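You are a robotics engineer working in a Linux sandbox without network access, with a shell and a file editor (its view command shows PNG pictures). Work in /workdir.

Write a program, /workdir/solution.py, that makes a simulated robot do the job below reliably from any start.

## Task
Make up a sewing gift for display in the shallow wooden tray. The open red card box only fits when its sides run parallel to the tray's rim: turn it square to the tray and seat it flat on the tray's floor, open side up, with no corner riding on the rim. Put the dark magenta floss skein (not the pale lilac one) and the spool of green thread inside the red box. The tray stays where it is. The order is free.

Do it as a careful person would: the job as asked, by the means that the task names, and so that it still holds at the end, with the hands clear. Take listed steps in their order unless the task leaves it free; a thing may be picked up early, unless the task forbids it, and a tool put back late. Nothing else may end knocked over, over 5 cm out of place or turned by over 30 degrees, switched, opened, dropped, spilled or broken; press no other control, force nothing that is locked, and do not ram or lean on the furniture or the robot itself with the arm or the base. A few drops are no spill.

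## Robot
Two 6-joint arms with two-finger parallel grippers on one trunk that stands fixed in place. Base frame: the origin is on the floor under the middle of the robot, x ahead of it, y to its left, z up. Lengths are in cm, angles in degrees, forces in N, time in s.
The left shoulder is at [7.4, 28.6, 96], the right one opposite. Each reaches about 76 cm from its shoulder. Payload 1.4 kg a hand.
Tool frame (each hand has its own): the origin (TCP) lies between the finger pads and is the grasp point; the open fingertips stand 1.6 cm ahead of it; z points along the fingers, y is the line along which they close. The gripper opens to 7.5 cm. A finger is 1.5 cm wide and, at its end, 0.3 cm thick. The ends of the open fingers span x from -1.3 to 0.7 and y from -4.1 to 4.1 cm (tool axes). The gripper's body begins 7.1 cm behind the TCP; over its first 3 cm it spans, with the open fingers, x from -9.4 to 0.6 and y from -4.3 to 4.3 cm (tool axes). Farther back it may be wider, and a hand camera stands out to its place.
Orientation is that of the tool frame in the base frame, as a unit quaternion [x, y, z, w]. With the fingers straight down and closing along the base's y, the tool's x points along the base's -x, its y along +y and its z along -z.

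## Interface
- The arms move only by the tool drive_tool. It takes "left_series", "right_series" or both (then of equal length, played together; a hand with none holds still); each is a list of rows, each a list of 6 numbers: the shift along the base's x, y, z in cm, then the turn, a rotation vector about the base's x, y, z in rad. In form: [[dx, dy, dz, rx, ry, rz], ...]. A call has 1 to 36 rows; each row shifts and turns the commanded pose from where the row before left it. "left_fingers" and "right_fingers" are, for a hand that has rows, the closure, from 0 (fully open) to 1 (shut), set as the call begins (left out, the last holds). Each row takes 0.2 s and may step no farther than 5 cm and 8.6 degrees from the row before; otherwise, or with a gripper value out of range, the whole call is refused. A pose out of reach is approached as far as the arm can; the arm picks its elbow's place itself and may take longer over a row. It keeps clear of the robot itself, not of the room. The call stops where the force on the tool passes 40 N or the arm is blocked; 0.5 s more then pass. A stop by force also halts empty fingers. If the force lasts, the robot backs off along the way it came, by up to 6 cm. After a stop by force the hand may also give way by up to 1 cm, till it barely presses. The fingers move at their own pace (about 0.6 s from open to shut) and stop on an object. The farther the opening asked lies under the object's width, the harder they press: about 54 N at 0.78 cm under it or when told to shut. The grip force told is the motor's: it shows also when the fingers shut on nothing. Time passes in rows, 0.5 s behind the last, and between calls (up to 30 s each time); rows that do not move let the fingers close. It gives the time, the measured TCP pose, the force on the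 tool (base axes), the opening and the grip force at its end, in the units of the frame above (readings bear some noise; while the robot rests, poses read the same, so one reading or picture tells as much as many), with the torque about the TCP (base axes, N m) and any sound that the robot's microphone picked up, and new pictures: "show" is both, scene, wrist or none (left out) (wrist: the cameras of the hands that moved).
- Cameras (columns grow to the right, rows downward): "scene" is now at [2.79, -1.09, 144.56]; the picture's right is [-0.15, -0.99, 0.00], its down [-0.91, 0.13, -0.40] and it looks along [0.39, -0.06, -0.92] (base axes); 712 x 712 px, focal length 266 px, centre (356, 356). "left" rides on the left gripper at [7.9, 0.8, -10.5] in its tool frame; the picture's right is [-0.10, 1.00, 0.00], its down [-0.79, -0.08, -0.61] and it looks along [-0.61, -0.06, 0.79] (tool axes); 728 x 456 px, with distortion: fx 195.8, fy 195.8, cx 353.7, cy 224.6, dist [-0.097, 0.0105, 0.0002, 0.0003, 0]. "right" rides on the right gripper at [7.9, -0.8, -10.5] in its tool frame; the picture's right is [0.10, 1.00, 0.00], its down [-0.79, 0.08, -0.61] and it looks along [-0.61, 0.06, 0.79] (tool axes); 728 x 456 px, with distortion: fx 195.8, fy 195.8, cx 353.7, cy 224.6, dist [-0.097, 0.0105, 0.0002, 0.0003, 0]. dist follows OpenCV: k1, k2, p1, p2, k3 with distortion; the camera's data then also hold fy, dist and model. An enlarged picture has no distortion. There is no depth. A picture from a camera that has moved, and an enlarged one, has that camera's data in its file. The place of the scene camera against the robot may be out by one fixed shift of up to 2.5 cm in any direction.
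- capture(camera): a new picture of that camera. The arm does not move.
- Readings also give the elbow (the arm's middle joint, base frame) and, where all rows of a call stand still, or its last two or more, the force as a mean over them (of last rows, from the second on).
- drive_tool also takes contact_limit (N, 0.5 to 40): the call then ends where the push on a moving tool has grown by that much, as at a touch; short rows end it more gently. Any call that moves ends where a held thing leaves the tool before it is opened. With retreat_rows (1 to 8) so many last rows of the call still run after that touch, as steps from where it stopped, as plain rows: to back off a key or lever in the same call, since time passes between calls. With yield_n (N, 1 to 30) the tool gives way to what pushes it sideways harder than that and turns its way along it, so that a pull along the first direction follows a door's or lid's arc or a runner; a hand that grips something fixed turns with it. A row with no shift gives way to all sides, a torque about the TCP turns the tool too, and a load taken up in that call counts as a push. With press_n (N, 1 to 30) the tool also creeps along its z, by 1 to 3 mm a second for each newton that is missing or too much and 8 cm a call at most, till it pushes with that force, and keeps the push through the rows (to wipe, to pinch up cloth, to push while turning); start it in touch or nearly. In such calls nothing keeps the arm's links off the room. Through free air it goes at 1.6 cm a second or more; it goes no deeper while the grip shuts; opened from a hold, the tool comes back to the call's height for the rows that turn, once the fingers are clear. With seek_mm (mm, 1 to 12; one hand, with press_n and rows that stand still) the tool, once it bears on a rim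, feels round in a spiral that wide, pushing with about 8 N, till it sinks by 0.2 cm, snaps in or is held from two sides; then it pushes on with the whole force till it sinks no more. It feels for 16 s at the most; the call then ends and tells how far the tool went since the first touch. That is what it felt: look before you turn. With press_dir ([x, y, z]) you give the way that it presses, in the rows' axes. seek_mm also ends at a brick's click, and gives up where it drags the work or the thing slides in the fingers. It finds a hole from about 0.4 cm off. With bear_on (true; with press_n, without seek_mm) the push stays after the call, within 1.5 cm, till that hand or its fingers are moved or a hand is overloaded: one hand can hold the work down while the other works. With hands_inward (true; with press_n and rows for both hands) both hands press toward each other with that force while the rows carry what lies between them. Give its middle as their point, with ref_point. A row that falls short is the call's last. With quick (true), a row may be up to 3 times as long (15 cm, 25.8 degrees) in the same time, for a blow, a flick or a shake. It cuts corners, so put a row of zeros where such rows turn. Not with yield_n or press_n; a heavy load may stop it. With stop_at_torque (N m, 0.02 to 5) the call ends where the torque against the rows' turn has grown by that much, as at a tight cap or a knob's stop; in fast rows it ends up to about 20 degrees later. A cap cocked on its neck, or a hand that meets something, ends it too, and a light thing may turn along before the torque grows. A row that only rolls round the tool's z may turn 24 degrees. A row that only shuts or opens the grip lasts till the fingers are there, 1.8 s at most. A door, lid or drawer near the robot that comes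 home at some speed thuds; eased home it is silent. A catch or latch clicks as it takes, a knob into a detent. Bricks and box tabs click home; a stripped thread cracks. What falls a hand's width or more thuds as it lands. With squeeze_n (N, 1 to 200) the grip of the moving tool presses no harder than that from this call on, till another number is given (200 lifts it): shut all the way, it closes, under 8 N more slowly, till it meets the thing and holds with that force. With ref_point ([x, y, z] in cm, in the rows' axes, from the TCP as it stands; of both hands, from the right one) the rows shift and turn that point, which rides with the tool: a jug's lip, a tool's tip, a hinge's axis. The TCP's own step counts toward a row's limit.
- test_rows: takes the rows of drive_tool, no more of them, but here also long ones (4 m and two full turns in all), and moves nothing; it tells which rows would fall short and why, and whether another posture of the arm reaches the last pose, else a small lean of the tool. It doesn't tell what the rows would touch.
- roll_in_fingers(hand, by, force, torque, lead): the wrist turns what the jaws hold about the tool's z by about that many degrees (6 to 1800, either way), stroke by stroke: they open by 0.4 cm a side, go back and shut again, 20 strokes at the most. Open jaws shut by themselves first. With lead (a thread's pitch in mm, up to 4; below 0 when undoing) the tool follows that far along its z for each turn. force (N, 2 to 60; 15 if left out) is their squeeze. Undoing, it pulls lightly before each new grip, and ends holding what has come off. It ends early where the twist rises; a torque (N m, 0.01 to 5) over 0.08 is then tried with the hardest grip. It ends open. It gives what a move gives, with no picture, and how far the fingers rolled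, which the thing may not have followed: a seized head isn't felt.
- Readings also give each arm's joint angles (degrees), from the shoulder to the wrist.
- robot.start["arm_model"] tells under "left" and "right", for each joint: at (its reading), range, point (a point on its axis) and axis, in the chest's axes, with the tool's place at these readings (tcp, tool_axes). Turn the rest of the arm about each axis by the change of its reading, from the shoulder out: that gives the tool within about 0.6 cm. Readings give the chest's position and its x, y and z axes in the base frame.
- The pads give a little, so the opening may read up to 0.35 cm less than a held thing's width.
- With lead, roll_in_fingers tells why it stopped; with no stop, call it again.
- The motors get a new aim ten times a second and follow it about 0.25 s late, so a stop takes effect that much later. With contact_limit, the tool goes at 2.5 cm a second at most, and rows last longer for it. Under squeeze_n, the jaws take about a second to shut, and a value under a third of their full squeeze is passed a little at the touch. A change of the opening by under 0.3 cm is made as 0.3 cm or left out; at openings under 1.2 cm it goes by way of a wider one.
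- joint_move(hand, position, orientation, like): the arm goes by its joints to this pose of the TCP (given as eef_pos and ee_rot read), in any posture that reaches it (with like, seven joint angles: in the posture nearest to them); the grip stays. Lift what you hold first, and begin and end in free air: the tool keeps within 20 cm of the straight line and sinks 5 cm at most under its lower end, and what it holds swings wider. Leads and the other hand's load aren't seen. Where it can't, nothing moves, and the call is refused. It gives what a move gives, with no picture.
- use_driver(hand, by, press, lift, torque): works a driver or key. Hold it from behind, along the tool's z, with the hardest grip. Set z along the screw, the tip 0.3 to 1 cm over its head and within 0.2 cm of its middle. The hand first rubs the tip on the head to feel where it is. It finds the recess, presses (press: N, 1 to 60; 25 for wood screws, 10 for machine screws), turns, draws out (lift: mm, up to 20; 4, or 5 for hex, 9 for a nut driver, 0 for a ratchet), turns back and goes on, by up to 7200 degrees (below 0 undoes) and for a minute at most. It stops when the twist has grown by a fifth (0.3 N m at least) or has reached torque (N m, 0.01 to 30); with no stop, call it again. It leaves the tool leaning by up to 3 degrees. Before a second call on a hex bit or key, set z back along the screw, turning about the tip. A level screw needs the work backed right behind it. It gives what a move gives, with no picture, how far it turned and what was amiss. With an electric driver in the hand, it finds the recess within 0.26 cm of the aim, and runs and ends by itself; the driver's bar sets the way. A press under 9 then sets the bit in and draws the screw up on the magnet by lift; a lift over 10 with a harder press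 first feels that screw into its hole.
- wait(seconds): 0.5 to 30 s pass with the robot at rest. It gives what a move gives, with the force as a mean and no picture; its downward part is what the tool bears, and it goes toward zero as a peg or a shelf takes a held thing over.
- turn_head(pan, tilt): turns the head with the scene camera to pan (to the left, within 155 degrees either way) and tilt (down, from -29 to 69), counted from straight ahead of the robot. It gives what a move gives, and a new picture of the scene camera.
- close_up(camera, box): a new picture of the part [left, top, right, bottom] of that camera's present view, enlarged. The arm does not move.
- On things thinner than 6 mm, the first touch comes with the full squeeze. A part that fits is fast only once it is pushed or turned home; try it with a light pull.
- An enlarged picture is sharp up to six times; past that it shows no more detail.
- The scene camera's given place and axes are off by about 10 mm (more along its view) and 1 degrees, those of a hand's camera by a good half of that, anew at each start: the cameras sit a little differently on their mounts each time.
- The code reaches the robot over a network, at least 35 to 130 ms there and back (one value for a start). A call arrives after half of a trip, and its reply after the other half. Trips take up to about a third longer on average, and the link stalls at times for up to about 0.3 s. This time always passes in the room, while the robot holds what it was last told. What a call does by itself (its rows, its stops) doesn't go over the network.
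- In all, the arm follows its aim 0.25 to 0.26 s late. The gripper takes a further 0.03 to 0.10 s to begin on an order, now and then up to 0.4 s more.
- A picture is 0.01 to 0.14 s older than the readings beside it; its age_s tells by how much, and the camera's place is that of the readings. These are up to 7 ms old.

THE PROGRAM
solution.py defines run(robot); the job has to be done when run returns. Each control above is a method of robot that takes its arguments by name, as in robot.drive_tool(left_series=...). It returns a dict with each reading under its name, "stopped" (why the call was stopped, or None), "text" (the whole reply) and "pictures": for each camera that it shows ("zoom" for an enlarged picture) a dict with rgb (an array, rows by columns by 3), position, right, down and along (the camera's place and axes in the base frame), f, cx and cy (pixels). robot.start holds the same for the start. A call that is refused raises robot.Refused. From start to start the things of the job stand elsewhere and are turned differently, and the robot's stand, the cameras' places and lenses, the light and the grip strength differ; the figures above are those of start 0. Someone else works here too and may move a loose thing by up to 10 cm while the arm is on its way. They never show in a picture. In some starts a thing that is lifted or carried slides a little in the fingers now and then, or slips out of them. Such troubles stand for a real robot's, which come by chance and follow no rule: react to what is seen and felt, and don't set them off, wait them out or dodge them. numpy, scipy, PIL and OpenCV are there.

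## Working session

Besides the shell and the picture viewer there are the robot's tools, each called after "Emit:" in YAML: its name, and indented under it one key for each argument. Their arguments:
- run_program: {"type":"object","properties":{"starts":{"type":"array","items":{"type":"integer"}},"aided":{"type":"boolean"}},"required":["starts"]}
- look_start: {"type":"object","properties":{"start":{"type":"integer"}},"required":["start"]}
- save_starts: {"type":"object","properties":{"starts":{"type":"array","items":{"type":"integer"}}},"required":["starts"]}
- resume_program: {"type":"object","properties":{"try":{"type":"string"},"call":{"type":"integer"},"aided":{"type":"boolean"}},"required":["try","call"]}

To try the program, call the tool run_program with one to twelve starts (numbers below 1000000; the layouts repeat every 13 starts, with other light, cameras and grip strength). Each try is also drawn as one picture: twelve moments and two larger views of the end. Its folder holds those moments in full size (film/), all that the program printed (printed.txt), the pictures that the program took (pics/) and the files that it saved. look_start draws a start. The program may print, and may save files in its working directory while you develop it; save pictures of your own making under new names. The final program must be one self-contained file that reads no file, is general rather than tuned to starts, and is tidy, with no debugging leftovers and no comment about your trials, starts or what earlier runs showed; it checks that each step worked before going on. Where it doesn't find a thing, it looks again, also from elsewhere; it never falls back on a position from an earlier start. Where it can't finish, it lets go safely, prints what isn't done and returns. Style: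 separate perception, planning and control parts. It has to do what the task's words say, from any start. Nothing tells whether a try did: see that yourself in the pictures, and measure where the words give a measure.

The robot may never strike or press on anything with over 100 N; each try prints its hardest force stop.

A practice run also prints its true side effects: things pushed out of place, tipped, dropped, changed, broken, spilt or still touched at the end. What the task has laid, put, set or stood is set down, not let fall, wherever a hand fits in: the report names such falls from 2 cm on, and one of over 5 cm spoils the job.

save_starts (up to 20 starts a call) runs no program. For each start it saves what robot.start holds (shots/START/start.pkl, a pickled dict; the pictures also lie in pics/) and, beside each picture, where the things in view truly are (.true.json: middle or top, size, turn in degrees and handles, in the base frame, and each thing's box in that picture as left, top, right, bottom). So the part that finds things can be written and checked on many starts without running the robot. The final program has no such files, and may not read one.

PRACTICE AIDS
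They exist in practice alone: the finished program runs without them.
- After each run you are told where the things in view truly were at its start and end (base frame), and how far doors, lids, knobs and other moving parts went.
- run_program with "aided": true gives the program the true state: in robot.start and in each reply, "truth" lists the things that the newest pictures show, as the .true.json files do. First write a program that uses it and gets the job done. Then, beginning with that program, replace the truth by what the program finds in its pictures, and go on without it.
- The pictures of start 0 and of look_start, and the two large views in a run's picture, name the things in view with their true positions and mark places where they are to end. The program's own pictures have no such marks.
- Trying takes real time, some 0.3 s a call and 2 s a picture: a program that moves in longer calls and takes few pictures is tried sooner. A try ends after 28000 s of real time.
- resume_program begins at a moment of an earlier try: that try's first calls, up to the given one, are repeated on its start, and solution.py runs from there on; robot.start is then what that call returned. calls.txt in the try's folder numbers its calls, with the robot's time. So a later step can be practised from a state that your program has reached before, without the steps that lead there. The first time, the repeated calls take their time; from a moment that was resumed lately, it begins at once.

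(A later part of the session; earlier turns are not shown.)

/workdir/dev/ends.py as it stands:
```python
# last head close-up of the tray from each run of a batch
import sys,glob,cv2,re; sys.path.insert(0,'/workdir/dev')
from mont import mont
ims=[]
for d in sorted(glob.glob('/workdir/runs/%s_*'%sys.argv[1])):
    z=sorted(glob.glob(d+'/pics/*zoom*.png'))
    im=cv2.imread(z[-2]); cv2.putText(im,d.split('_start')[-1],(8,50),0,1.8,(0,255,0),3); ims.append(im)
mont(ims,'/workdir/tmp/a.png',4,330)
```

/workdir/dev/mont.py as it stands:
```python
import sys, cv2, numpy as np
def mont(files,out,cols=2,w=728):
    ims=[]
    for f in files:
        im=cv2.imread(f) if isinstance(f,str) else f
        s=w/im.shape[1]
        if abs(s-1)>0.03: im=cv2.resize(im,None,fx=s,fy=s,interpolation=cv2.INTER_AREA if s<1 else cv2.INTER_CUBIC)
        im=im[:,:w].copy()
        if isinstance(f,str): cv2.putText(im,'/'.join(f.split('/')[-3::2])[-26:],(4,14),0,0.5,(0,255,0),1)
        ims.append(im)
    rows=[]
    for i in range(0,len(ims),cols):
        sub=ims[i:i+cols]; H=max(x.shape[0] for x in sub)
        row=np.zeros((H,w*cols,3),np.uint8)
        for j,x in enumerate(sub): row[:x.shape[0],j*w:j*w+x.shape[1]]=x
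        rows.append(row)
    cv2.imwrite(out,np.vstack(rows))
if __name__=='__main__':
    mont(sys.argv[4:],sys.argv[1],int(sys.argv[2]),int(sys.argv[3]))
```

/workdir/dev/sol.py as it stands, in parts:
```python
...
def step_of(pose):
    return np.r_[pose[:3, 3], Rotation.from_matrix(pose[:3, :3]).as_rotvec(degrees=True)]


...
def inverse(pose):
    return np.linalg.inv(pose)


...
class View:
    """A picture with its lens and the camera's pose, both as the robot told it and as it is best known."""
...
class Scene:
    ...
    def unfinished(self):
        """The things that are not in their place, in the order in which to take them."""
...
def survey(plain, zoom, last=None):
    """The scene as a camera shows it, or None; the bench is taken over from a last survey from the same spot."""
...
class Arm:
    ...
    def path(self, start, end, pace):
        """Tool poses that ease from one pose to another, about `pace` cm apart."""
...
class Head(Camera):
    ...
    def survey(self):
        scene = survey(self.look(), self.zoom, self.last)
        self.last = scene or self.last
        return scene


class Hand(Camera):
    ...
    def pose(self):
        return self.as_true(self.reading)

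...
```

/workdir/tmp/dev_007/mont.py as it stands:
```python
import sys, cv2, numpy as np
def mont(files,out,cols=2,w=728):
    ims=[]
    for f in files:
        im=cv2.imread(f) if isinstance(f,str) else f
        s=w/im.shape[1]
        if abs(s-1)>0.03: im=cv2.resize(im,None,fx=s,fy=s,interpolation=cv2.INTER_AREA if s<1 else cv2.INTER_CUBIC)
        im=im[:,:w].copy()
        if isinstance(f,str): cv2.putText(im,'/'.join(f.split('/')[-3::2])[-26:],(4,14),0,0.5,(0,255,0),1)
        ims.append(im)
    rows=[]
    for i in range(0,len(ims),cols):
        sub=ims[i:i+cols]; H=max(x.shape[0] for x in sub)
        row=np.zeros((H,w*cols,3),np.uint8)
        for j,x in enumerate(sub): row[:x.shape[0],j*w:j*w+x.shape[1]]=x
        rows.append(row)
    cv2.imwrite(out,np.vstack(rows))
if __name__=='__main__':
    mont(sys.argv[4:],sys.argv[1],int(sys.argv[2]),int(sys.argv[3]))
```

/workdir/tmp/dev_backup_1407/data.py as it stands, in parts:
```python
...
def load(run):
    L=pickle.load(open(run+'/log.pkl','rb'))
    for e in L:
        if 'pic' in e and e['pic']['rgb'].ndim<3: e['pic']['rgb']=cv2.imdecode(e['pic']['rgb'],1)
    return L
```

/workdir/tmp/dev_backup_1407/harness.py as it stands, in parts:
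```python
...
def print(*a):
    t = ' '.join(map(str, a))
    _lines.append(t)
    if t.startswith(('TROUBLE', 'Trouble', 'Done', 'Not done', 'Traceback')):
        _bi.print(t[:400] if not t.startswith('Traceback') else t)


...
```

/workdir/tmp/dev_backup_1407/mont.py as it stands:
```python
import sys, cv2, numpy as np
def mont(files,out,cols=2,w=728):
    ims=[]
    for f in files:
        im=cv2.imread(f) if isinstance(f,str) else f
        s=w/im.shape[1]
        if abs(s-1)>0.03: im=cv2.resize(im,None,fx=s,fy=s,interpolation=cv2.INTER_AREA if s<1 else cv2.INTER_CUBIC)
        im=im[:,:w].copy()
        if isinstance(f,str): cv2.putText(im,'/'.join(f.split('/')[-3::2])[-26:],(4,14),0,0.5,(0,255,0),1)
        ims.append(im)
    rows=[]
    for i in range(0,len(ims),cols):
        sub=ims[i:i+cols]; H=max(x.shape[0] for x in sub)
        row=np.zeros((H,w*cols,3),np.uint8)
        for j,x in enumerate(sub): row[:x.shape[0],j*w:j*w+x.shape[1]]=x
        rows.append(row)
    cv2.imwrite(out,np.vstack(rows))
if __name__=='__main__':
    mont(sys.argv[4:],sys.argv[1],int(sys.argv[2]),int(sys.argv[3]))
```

Emit:
run_program:
  starts: [215969,557376,869247,885108,187880,393463,961343,729697,946434,849468,764605,421835]

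```text
start 215969: the program ran to its end; ended at 252 s after 155 calls; force stops 0; side effects: none; picture: runs/028_start215969/film.png
truly, at the start (base frame, cm): red gift box middle [45.9, -28.7, 77.7], turned -78.0 degrees; floss tray top [53.5, -1.0, 76.3], turned -90.0 degrees; magenta floss skein middle [48.7, 22.9, 76.7], turned 6.0 degrees; red gift box top [45.9, -28.7, 76.1], turned -78.0 degrees; thread spool middle [42.7, -16.0, 78.1], turned 58.0 degrees; floss tray middle [53.5, -1.0, 77.1], turned -90.0 degrees
truly, at the end (base frame, cm): red gift box middle [53.7, -1.0, 78.1], turned -90.0 degrees; floss tray top [53.5, -1.0, 76.3], turned -90.0 degrees; magenta floss skein middle [53.6, -1.2, 77.2], turned -6.0 degrees; red gift box top [53.7, -1.0, 76.5], turned -90.0 degrees; thread spool middle [50.5, -4.7, 78.7], turned 58.0 degrees
truly, parts that move: seed bead organiser lid turns from 0 (shut) to 180 (open) degrees: 180 at the start, 180 to 180 on the way, 180 at the end; lint roller drum turns from 0 (shut) to 360 (open) degrees: -0 at the start, -0 to -0 on the way, -0 at the end; cut bead organiser lid turns from 0 (shut) to 180 (open) degrees: 180 at the start, 180 to 180 on the way, 180 at the end; light box power button slides from 0 (shut) to 2 (open) mm: -0 at the start, -0 to -0 on the way, -0 at the end; small hoop thumbscrew turns from 0 (shut) to 1440 (open) degrees: 0 at the start, 0 to 0 on the way, 0 at the end
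Trouble with the skein: the skein does not show where it was. Looking again.
Done: the box is seated in the tray, with the skein and the spool in it.

start 557376: the program ran to its end; ended at 276 s after 163 calls; force stops 0; side effects: none; picture: runs/028_start557376/film.png
truly, at the start (base frame, cm): red gift box middle [44.7, -31.4, 77.7], turned 37.0 degrees; floss tray top [44.7, 11.1, 76.3], turned -110.0 degrees; magenta floss skein middle [45.4, 36.4, 76.7], turned 28.0 degrees; red gift box top [44.7, -31.4, 76.1], turned 37.0 degrees; thread spool middle [47.8, -17.9, 78.1], turned 27.0 degrees; floss tray middle [44.7, 11.1, 77.1], turned -110.0 degrees
truly, at the end (base frame, cm): red gift box middle [44.9, 11.2, 78.1], turned 70.0 degrees; floss tray top [44.7, 11.1, 76.3], turned -110.0 degrees; magenta floss skein middle [45.1, 10.9, 77.2], turned 77.0 degrees; red gift box top [44.9, 11.2, 76.5], turned 70.0 degrees; thread spool middle [45.8, 6.1, 78.7], turned 20.0 degrees; floss tray middle [44.7, 11.1, 77.1], turned -110.0 degrees; order card middle [39.5, -77.5, 76.0], turned -93.0 degrees
truly, parts that move: seed bead organiser lid turns from 0 (shut) to 180 (open) degrees: 180 at the start, 180 to 180 on the way, 180 at the end; lint roller drum turns from 0 (shut) to 360 (open) degrees: -0 at the start, -0 to -0 on the way, -0 at the end; cut bead organiser lid turns from 0 (shut) to 180 (open) degrees: 180 at the start, 180 to 180 on the way, 180 at the end; spray bottle trigger turns from 0 (shut) to 20 (open) degrees: -0 at the start, -0 to -0 on the way, -0 at the end; small hoop thumbscrew turns from 0 (shut) to 1440 (open) degrees: 0 at the start, 0 to 0 on the way, 0 at the end; light box power button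 slides from 0 (shut) to 2 (open) mm: -0 at the start, -0 to -0 on the way, -0 at the end
Trouble with the box: the box does not show where it was. Looking again.
Done: the box is seated in the tray, with the skein and the spool in it.

start 869247: the program ran to its end; ended at 244 s after 151 calls; force stops 0; side effects: none; picture: runs/028_start869247/film.png
truly, at the start (base frame, cm): red gift box middle [42.1, -22.3, 77.7], turned 30.0 degrees; floss tray top [53.5, 4.0, 76.3], turned -90.0 degrees; magenta floss skein middle [44.7, 36.0, 76.7], turned 45.0 degrees; red gift box top [42.1, -22.3, 76.1], turned 30.0 degrees; thread spool middle [40.2, 5.3, 78.1], turned 19.0 degrees; floss tray middle [53.5, 4.0, 77.1], turned -90.0 degrees; order card middle [39.5, -77.5, 76.0], turned -93.0 degrees
truly, at the end (base frame, cm): red gift box middle [53.1, 4.1, 78.1], turned 89.0 degrees; floss tray top [53.4, 4.0, 76.3], turned -90.0 degrees; magenta floss skein middle [53.4, 4.1, 77.2], turned -4.0 degrees; red gift box top [53.1, 4.1, 76.5], turned 89.0 degrees; thread spool middle [49.7, 1.2, 78.7], turned 35.0 degrees; order card middle [39.5, -77.5, 76.0], turned -93.0 degrees
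truly, parts that move: seed bead organiser lid turns from 0 (shut) to 180 (open) degrees: 180 at the start, 180 to 180 on the way, 180 at the end; lint roller drum turns from 0 (shut) to 360 (open) degrees: -0 at the start, -0 to -0 on the way, -0 at the end; cut bead organiser lid turns from 0 (shut) to 180 (open) degrees: 180 at the start, 180 to 180 on the way, 180 at the end; spray bottle trigger turns from 0 (shut) to 20 (open) degrees: -0 at the start, -0 to -0 on the way, -0 at the end; light box power button slides from 0 (shut) to 2 (open) mm: -0 at the start, -0 to -0 on the way, -0 at the end
Trouble with the spool: the spool does not show where it was. Looking again.
Done: the box is seated in the tray, with the skein and the spool in it.

start 885108: the program ran to its end; ended at 237 s after 144 calls; force stops 0; side effects: none; picture: runs/028_start885108/film.png
truly, at the start (base frame, cm): red gift box middle [48.7, -31.4, 77.7], turned 99.0 degrees; floss tray top [58.5, -1.0, 76.3], turned -90.0 degrees; magenta floss skein middle [57.9, 26.4, 76.7], turned -160.0 degrees; red gift box top [48.7, -31.4, 76.1], turned 99.0 degrees; thread spool middle [50.7, -16.5, 78.1], turned 141.0 degrees; floss tray middle [58.5, -1.0, 77.1], turned -90.0 degrees; order card middle [44.5, -82.5, 76.0], turned -93.0 degrees
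truly, at the end (base frame, cm): red gift box middle [58.7, -0.5, 78.1], turned 90.0 degrees; floss tray top [58.5, -1.0, 76.3], turned -90.0 degrees; magenta floss skein middle [59.4, -1.1, 77.2], turned 174.0 degrees; red gift box top [58.7, -0.5, 76.5], turned 90.0 degrees; thread spool middle [55.9, -3.8, 78.7], turned 142.0 degrees
truly, parts that move: cut bead organiser lid turns from 0 (shut) to 180 (open) degrees: 180 at the start, 180 to 180 on the way, 180 at the end; seed bead organiser lid turns from 0 (shut) to 180 (open) degrees: 180 at the start, 180 to 180 on the way, 180 at the end; light box power button slides from 0 (shut) to 2 (open) mm: -0 at the start, -0 to -0 on the way, -0 at the end; lint roller drum turns from 0 (shut) to 360 (open) degrees: -0 at the start, -0 to -0 on the way, -0 at the end
Done: the box is seated in the tray, with the skein and the spool in it.

start 187880: the program ran to its end; ended at 259 s after 151 calls; force stops 0; side effects: none; picture: runs/028_start187880/film.png
truly, at the start (base frame, cm): red gift box middle [47.6, -22.4, 77.7], turned 40.0 degrees; floss tray top [55.8, 3.6, 76.3], turned 1.0 degrees; magenta floss skein middle [47.7, 29.4, 76.7], turned -112.0 degrees; red gift box top [47.6, -22.4, 76.1], turned 40.0 degrees; thread spool middle [40.7, 6.0, 78.1], turned -21.0 degrees; floss tray middle [55.8, 3.6, 77.1], turned 1.0 degrees; order card middle [44.5, -72.5, 76.0], turned -93.0 degrees
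truly, at the end (base frame, cm): red gift box middle [57.0, 3.7, 78.1], turned 180.0 degrees; floss tray top [55.8, 3.6, 76.3], turned 1.0 degrees; magenta floss skein middle [57.3, 3.9, 77.2], turned -175.0 degrees; red gift box top [57.0, 3.7, 76.5], turned 180.0 degrees; thread spool middle [52.6, 3.9, 78.7], turned -21.0 degrees; order card middle [44.5, -72.5, 76.0], turned -93.0 degrees
truly, parts that move: seed bead organiser lid turns from 0 (shut) to 180 (open) degrees: 180 at the start, 180 to 180 on the way, 180 at the end; cut bead organiser lid turns from 0 (shut) to 180 (open) degrees: 180 at the start, 180 to 180 on the way, 180 at the end; spray bottle trigger turns from 0 (shut) to 20 (open) degrees: -0 at the start, -0 to -0 on the way, -0 at the end; light box power button slides from 0 (shut) to 2 (open) mm: -0 at the start, -0 to -0 on the way, -0 at the end
Trouble with the skein: the skein does not show where it was. Looking again.
Done: the box is seated in the tray, with the skein and the spool in it.

start 393463: the program ran to its end; ended at 233 s after 140 calls; force stops 0; side effects: none; picture: runs/028_start393463/film.png
truly, at the start (base frame, cm): red gift box middle [47.0, -30.6, 77.7], turned 23.0 degrees; floss tray top [52.8, 4.2, 76.3], turned -92.0 degrees; magenta floss skein middle [54.0, 36.7, 76.7], turned 58.0 degrees; red gift box top [47.0, -30.6, 76.1], turned 23.0 degrees; thread spool middle [36.3, -17.2, 78.1], turned 79.0 degrees; floss tray middle [52.8, 4.2, 77.1], turned -92.0 degrees; order card middle [39.5, -77.5, 76.0], turned -93.0 degrees
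truly, at the end (base frame, cm): red gift box middle [53.1, 4.6, 78.1], turned 87.0 degrees; floss tray top [52.8, 4.2, 76.3], turned -92.0 degrees; magenta floss skein middle [53.8, 4.1, 77.2], turned 93.0 degrees; red gift box top [53.1, 4.6, 76.5], turned 87.0 degrees; thread spool middle [50.9, 8.5, 78.7], turned 75.0 degrees; order card middle [39.5, -77.5, 76.0], turned -93.0 degrees
truly, parts that move: seed bead organiser lid turns from 0 (shut) to 180 (open) degrees: 180 at the start, 180 to 180 on the way, 180 at the end; lint roller drum turns from 0 (shut) to 360 (open) degrees: -0 at the start, -0 to -0 on the way, -0 at the end; cut bead organiser lid turns from 0 (shut) to 180 (open) degrees: 180 at the start, 180 to 180 on the way, 180 at the end; spray bottle trigger turns from 0 (shut) to 20 (open) degrees: -0 at the start, -0 to -0 on the way, -0 at the end; light box power button slides from 0 (shut) to 2 (open) mm: -0 at the start, -0 to -0 on the way, -0 at the end; small hoop thumbscrew turns from 0 (shut) to 1440 (open) degrees: 0 at the start, 0 to 0 on the way, 0 at the end
Done: the box is seated in the tray, with the skein and the spool in it.

start 961343: the program ran to its end; ended at 236 s after 140 calls; force stops 0; side effects: none; picture: runs/028_start961343/film.png
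truly, at the start (base frame, cm): red gift box middle [50.6, -24.5, 77.7], turned -74.0 degrees; floss tray top [43.4, 10.5, 76.3], turned -35.0 degrees; magenta floss skein middle [55.5, 37.2, 76.7], turned -4.0 degrees; red gift box top [50.6, -24.5, 76.1], turned -74.0 degrees; thread spool middle [43.3, -5.5, 78.1], turned 4.0 degrees; floss tray middle [43.4, 10.5, 77.1], turned -35.0 degrees; order card middle [39.5, -77.5, 76.0], turned -93.0 degrees
truly, at the end (base frame, cm): red gift box middle [44.2, 9.8, 78.1], turned -35.0 degrees; floss tray top [43.4, 10.4, 76.3], turned -35.0 degrees; magenta floss skein middle [44.7, 9.8, 77.2], turned -29.0 degrees; red gift box top [44.2, 9.8, 76.5], turned -35.0 degrees; thread spool middle [40.2, 10.1, 78.7], turned -1.0 degrees; order card middle [39.5, -77.5, 76.0], turned -93.0 degrees; floss tray middle [43.4, 10.4, 77.1], turned -35.0 degrees
truly, parts that move: seed bead organiser lid turns from 0 (shut) to 180 (open) degrees: 180 at the start, 180 to 180 on the way, 180 at the end; lint roller drum turns from 0 (shut) to 360 (open) degrees: -0 at the start, -0 to -0 on the way, -0 at the end; cut bead organiser lid turns from 0 (shut) to 180 (open) degrees: 180 at the start, 180 to 180 on the way, 180 at the end; spray bottle trigger turns from 0 (shut) to 20 (open) degrees: -0 at the start, -0 to -0 on the way, -0 at the end; small hoop thumbscrew turns from 0 (shut) to 1440 (open) degrees: 0 at the start, 0 to 0 on the way, 0 at the end; light box power button slides from 0 (shut) to 2 (open) mm: -0 at the start, -0 to -0 on the way, -0 at the end
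Done: the box is seated in the tray, with the skein and the spool in it.

start 729697: the program ran to its end; ended at 236 s after 143 calls; force stops 0; side effects: none; picture: runs/028_start729697/film.png
truly, at the start (base frame, cm): red gift box middle [44.9, -33.3, 77.7], turned -31.0 degrees; floss tray top [53.5, -1.0, 76.3], turned -90.0 degrees; magenta floss skein middle [49.7, 28.7, 76.7], turned 170.0 degrees; red gift box top [44.9, -33.3, 76.1], turned -31.0 degrees; thread spool middle [37.4, -7.2, 78.1], turned -128.0 degrees; floss tray middle [53.5, -1.0, 77.1], turned -90.0 degrees; order card middle [39.5, -82.5, 76.0], turned -93.0 degrees
truly, at the end (base frame, cm): red gift box middle [53.9, -1.0, 78.1], turned -90.0 degrees; floss tray top [53.5, -1.0, 76.3], turned -90.0 degrees; magenta floss skein middle [53.9, -0.4, 77.2], turned 174.0 degrees; red gift box top [53.9, -1.0, 76.5], turned -90.0 degrees; thread spool middle [51.0, -5.1, 78.7], turned -129.0 degrees
truly, parts that move: seed bead organiser lid turns from 0 (shut) to 180 (open) degrees: 180 at the start, 180 to 180 on the way, 180 at the end; lint roller drum turns from 0 (shut) to 360 (open) degrees: -0 at the start, -0 to -0 on the way, -0 at the end; cut bead organiser lid turns from 0 (shut) to 180 (open) degrees: 180 at the start, 180 to 180 on the way, 180 at the end; spray bottle trigger turns from 0 (shut) to 20 (open) degrees: -0 at the start, -0 to -0 on the way, -0 at the end; light box power button slides from 0 (shut) to 2 (open) mm: -0 at the start, -0 to -0 on the way, -0 at the end
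Done: the box is seated in the tray, with the skein and the spool in it.

start 946434: the program ran to its end; ended at 233 s after 142 calls; force stops 0; side effects: none; picture: runs/028_start946434/film.png
truly, at the start (base frame, cm): red gift box middle [45.9, -26.8, 77.7], turned -34.0 degrees; floss tray top [53.5, -1.0, 76.3], turned -90.0 degrees; magenta floss skein middle [49.4, 31.6, 76.7], turned -32.0 degrees; red gift box top [45.9, -26.8, 76.1], turned -34.0 degrees; thread spool middle [42.0, 3.2, 78.1], turned -137.0 degrees; floss tray middle [53.5, -1.0, 77.1], turned -90.0 degrees; order card middle [39.5, -82.5, 76.0], turned -93.0 degrees
truly, at the end (base frame, cm): red gift box middle [53.5, -0.8, 78.1], turned -90.0 degrees; floss tray top [53.5, -1.0, 76.3], turned -90.0 degrees; magenta floss skein middle [54.2, -0.9, 77.2], turned -4.0 degrees; red gift box top [53.5, -0.8, 76.5], turned -90.0 degrees; thread spool middle [50.4, -4.6, 78.7], turned -136.0 degrees
truly, parts that move: seed bead organiser lid turns from 0 (shut) to 180 (open) degrees: 180 at the start, 180 to 180 on the way, 180 at the end; lint roller drum turns from 0 (shut) to 360 (open) degrees: -0 at the start, -0 to -0 on the way, -0 at the end; cut bead organiser lid turns from 0 (shut) to 180 (open) degrees: 180 at the start, 180 to 180 on the way, 180 at the end; spray bottle trigger turns from 0 (shut) to 20 (open) degrees: -0 at the start, -0 to -0 on the way, -0 at the end; light box power button slides from 0 (shut) to 2 (open) mm: -0 at the start, -0 to -0 on the way, -0 at the end
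Done: the box is seated in the tray, with the skein and the spool in it.

start 849468: the program ran to its end; ended at 268 s after 151 calls; force stops 0; side effects: none; picture: runs/028_start849468/film.png
truly, at the start (base frame, cm): red gift box middle [53.5, -33.2, 77.7], turned -159.0 degrees; floss tray top [51.5, 3.3, 76.3], turned -150.0 degrees; magenta floss skein middle [65.7, 29.7, 76.7], turned 69.0 degrees; red gift box top [53.5, -33.2, 76.1], turned -159.0 degrees; thread spool middle [54.7, -14.0, 78.1], turned 36.0 degrees; floss tray middle [51.5, 3.3, 77.1], turned -150.0 degrees
truly, at the end (base frame, cm): red gift box middle [52.0, 3.3, 78.1], turned -150.0 degrees; floss tray top [51.5, 3.2, 76.3], turned -150.0 degrees; magenta floss skein middle [52.2, 2.9, 77.2], turned 34.0 degrees; red gift box top [52.0, 3.3, 76.5], turned -150.0 degrees; thread spool middle [49.1, -1.5, 78.7], turned 35.0 degrees
truly, parts that move: cut bead organiser lid turns from 0 (shut) to 180 (open) degrees: 180 at the start, 180 to 180 on the way, 180 at the end; seed bead organiser lid turns from 0 (shut) to 180 (open) degrees: 180 at the start, 180 to 180 on the way, 180 at the end; light box power button slides from 0 (shut) to 2 (open) mm: -0 at the start, -0 to -0 on the way, -0 at the end; small hoop thumbscrew turns from 0 (shut) to 1440 (open) degrees: 0 at the start, 0 to 0 on the way, 0 at the end; lint roller drum turns from 0 (shut) to 360 (open) degrees: -0 at the start, -0 to -0 on the way, -0 at the end
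Trouble with the skein: the skein is no longer where it was. Looking again.
Done: the box is seated in the tray, with the skein and the spool in it.

start 764605: the program ran to its end; ended at 249 s after 157 calls; force stops 0; side effects: none; picture: runs/028_start764605/film.png
truly, at the start (base frame, cm): red gift box middle [49.3, -22.2, 77.7], turned -113.0 degrees; floss tray top [53.5, 4.0, 76.3], turned -90.0 degrees; magenta floss skein middle [46.3, 27.4, 76.7], turned -136.0 degrees; red gift box top [49.3, -22.2, 76.1], turned -113.0 degrees; thread spool middle [36.9, -17.5, 78.1], turned -124.0 degrees; floss tray middle [53.5, 4.0, 77.1], turned -90.0 degrees; order card middle [39.5, -77.5, 76.0], turned -93.0 degrees; brown gift box lid middle [52.5, -78.0, 79.0], turned -90.0 degrees
truly, at the end (base frame, cm): red gift box middle [53.8, 4.1, 78.1], turned -89.0 degrees; floss tray top [53.5, 4.0, 76.3], turned -90.0 degrees; magenta floss skein middle [53.8, 4.2, 77.2], turned 175.0 degrees; red gift box top [53.8, 4.1, 76.5], turned -89.0 degrees; thread spool middle [50.4, 0.5, 78.7], turned -139.0 degrees; order card middle [39.5, -77.5, 76.0], turned -93.0 degrees
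truly, parts that move: seed bead organiser lid turns from 0 (shut) to 180 (open) degrees: 180 at the start, 180 to 180 on the way, 180 at the end; lint roller drum turns from 0 (shut) to 360 (open) degrees: -0 at the start, -0 to -0 on the way, -0 at the end; cut bead organiser lid turns from 0 (shut) to 180 (open) degrees: 180 at the start, 180 to 180 on the way, 180 at the end; spray bottle trigger turns from 0 (shut) to 20 (open) degrees: -0 at the start, -0 to -0 on the way, -0 at the end; light box power button slides from 0 (shut) to 2 (open) mm: -0 at the start, -0 to -0 on the way, -0 at the end; small hoop thumbscrew turns from 0 (shut) to 1440 (open) degrees: 0 at the start, 0 to 0 on the way, 0 at the end
Trouble with the box: the box does not show where it was. Looking again.
Done: the box is seated in the tray, with the skein and the spool in it.

start 421835: the program ran to its end; ended at 218 s after 134 calls; force stops 0; side effects: none; picture: runs/028_start421835/film.png
truly, at the start (base frame, cm): red gift box middle [51.4, -33.3, 77.7], turned -82.0 degrees; floss tray top [53.5, 4.0, 76.3], turned -90.0 degrees; magenta floss skein middle [46.1, 27.9, 76.7], turned -173.0 degrees; red gift box top [51.4, -33.3, 76.1], turned -82.0 degrees; thread spool middle [41.5, 9.2, 78.1], turned -92.0 degrees; floss tray middle [53.5, 4.0, 77.1], turned -90.0 degrees; order card middle [39.5, -77.5, 76.0], turned -93.0 degrees; brown gift box lid middle [52.5, -78.0, 79.0], turned -90.0 degrees
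truly, at the end (base frame, cm): red gift box middle [53.5, 4.3, 78.1], turned -90.0 degrees; floss tray top [53.5, 4.0, 76.3], turned -90.0 degrees; magenta floss skein middle [53.9, 4.4, 77.2], turned 175.0 degrees; red gift box top [53.5, 4.3, 76.5], turned -90.0 degrees; thread spool middle [49.0, 4.5, 78.7], turned -92.0 degrees; order card middle [39.5, -77.5, 76.0], turned -93.0 degrees
truly, parts that move: seed bead organiser lid turns from 0 (shut) to 180 (open) degrees: 180 at the start, 180 to 180 on the way, 180 at the end; lint roller drum turns from 0 (shut) to 360 (open) degrees: -0 at the start, -0 to -0 on the way, -0 at the end; cut bead organiser lid turns from 0 (shut) to 180 (open) degrees: 180 at the start, 180 to 180 on the way, 180 at the end; spray bottle trigger turns from 0 (shut) to 20 (open) degrees: -0 at the start, -0 to -0 on the way, -0 at the end; light box power button slides from 0 (shut) to 2 (open) mm: -0 at the start, -0 to -0 on the way, -0 at the end; small hoop thumbscrew turns from 0 (shut) to 1440 (open) degrees: 0 at the start, 0 to 0 on the way, 0 at the end
Done: the box is seated in the tray, with the skein and the spool in it.
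```

```bash
cd /workdir && python3 dev/ends.py 028; cat > dev/moves.py <<'E'
# what the head saw move between surveys (things not yet handled), from a final-build run's pics
import sys,glob,json,cv2,re,numpy as np
from multiprocessing import Pool
sys.path[:0]=['/workdir/dev']; import sol as S
def one(d):
    P=sorted(glob.glob(d+'/pics/*.png')); last=None; out=[]; prev=None; first=None
    V=lambda p:S.View({**json.load(open(p[:-3]+'json')),'rgb':cv2.imread(p)[:,:,::-1]})
    for i,p in enumerate(P[:-1]):
        if p.endswith('scene.png') and P[i+1].endswith('zoom.png') and int(p[-13:-10])>1:
            it=iter(P[i+1:])
            def zoom(plain,point,reach):
                v=V(next(it)); v.pose=plain.pose@S.inverse(plain.told)@v.told; return v
            s=S.survey(V(p),zoom,last); last=s or last
            if s is None: out.append(p[-13:-10]+' none'); continue
            first=first or s
            if prev:
                for n in ('box','skein','spool'):
                    if n not in s.poses: out.append(p[-13:-10]+' no '+n)
                    elif n in prev.poses and n in s.unfinished():
                        m=np.linalg.norm((s.poses[n]-prev.poses[n])[:2,3])
                        if m>1: out.append('%s %s moved %.1f'%(p[-13:-10],n,m))
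            prev=s
    t=S.step_of(S.inverse(first.poses['tray'])@last.poses['tray'])
    tr=[l.split(':')[0][17:] for l in open(d+'/printed.txt') if l.startswith('Trouble')]
    return '%s tray %.1f cm %.1f deg | trouble %s | %s'%(d.split('_start')[-1],np.hypot(*t[:2]),t[5],tr,out)
with Pool(4) as pool:
    for l in pool.map(one,sorted(glob.glob('/workdir/runs/%s_*'%sys.argv[1]))): print(l)
E
python3 dev/moves.py 028; python3 dev/moves.py 027
```

```text
187880 tray 0.1 cm -0.1 deg | trouble ['skein'] | ['107 skein moved 9.5']
215969 tray 0.0 cm 0.0 deg | trouble ['skein'] | ['107 skein moved 7.8']
393463 tray 0.1 cm 0.0 deg | trouble [] | []
421835 tray 0.1 cm 0.0 deg | trouble [] | []
557376 tray 0.0 cm -0.1 deg | trouble ['box'] | ['049 box moved 7.5']
729697 tray 0.1 cm -0.2 deg | trouble [] | []
764605 tray 0.0 cm 180.0 deg | trouble ['box'] | ['047 box moved 8.4']
849468 tray 0.1 cm 0.1 deg | trouble ['skein'] | ['104 skein moved 7.8']
869247 tray 0.2 cm -0.2 deg | trouble ['spool'] | ['144 spool moved 9.4']
885108 tray 0.0 cm 0.0 deg | trouble [] | []
946434 tray 0.1 cm 0.0 deg | trouble [] | []
961343 tray 0.1 cm 0.2 deg | trouble [] | []
300 tray 0.1 cm -0.1 deg | trouble ['skein'] | ['102 skein moved 7.0']
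301 tray 0.3 cm 0.2 deg | trouble ['skein'] | ['102 skein moved 5.6']
302 tray 0.1 cm -0.2 deg | trouble [] | []
303 tray 0.1 cm -0.4 deg | trouble [] | []
304 tray 0.1 cm -0.0 deg | trouble ['box'] | ['049 box moved 9.7']
305 tray 0.0 cm -0.2 deg | trouble ['box'] | ['047 box moved 6.9', '184 no spool']
306 tray 0.0 cm -0.0 deg | trouble [] | []
307 tray 0.0 cm 0.1 deg | trouble [] | []
308 tray 0.1 cm -0.2 deg | trouble [] | []
309 tray 0.1 cm 0.0 deg | trouble [] | []
310 tray 0.1 cm -0.0 deg | trouble [] | []
311 tray 0.0 cm 0.0 deg | trouble [] | []
```

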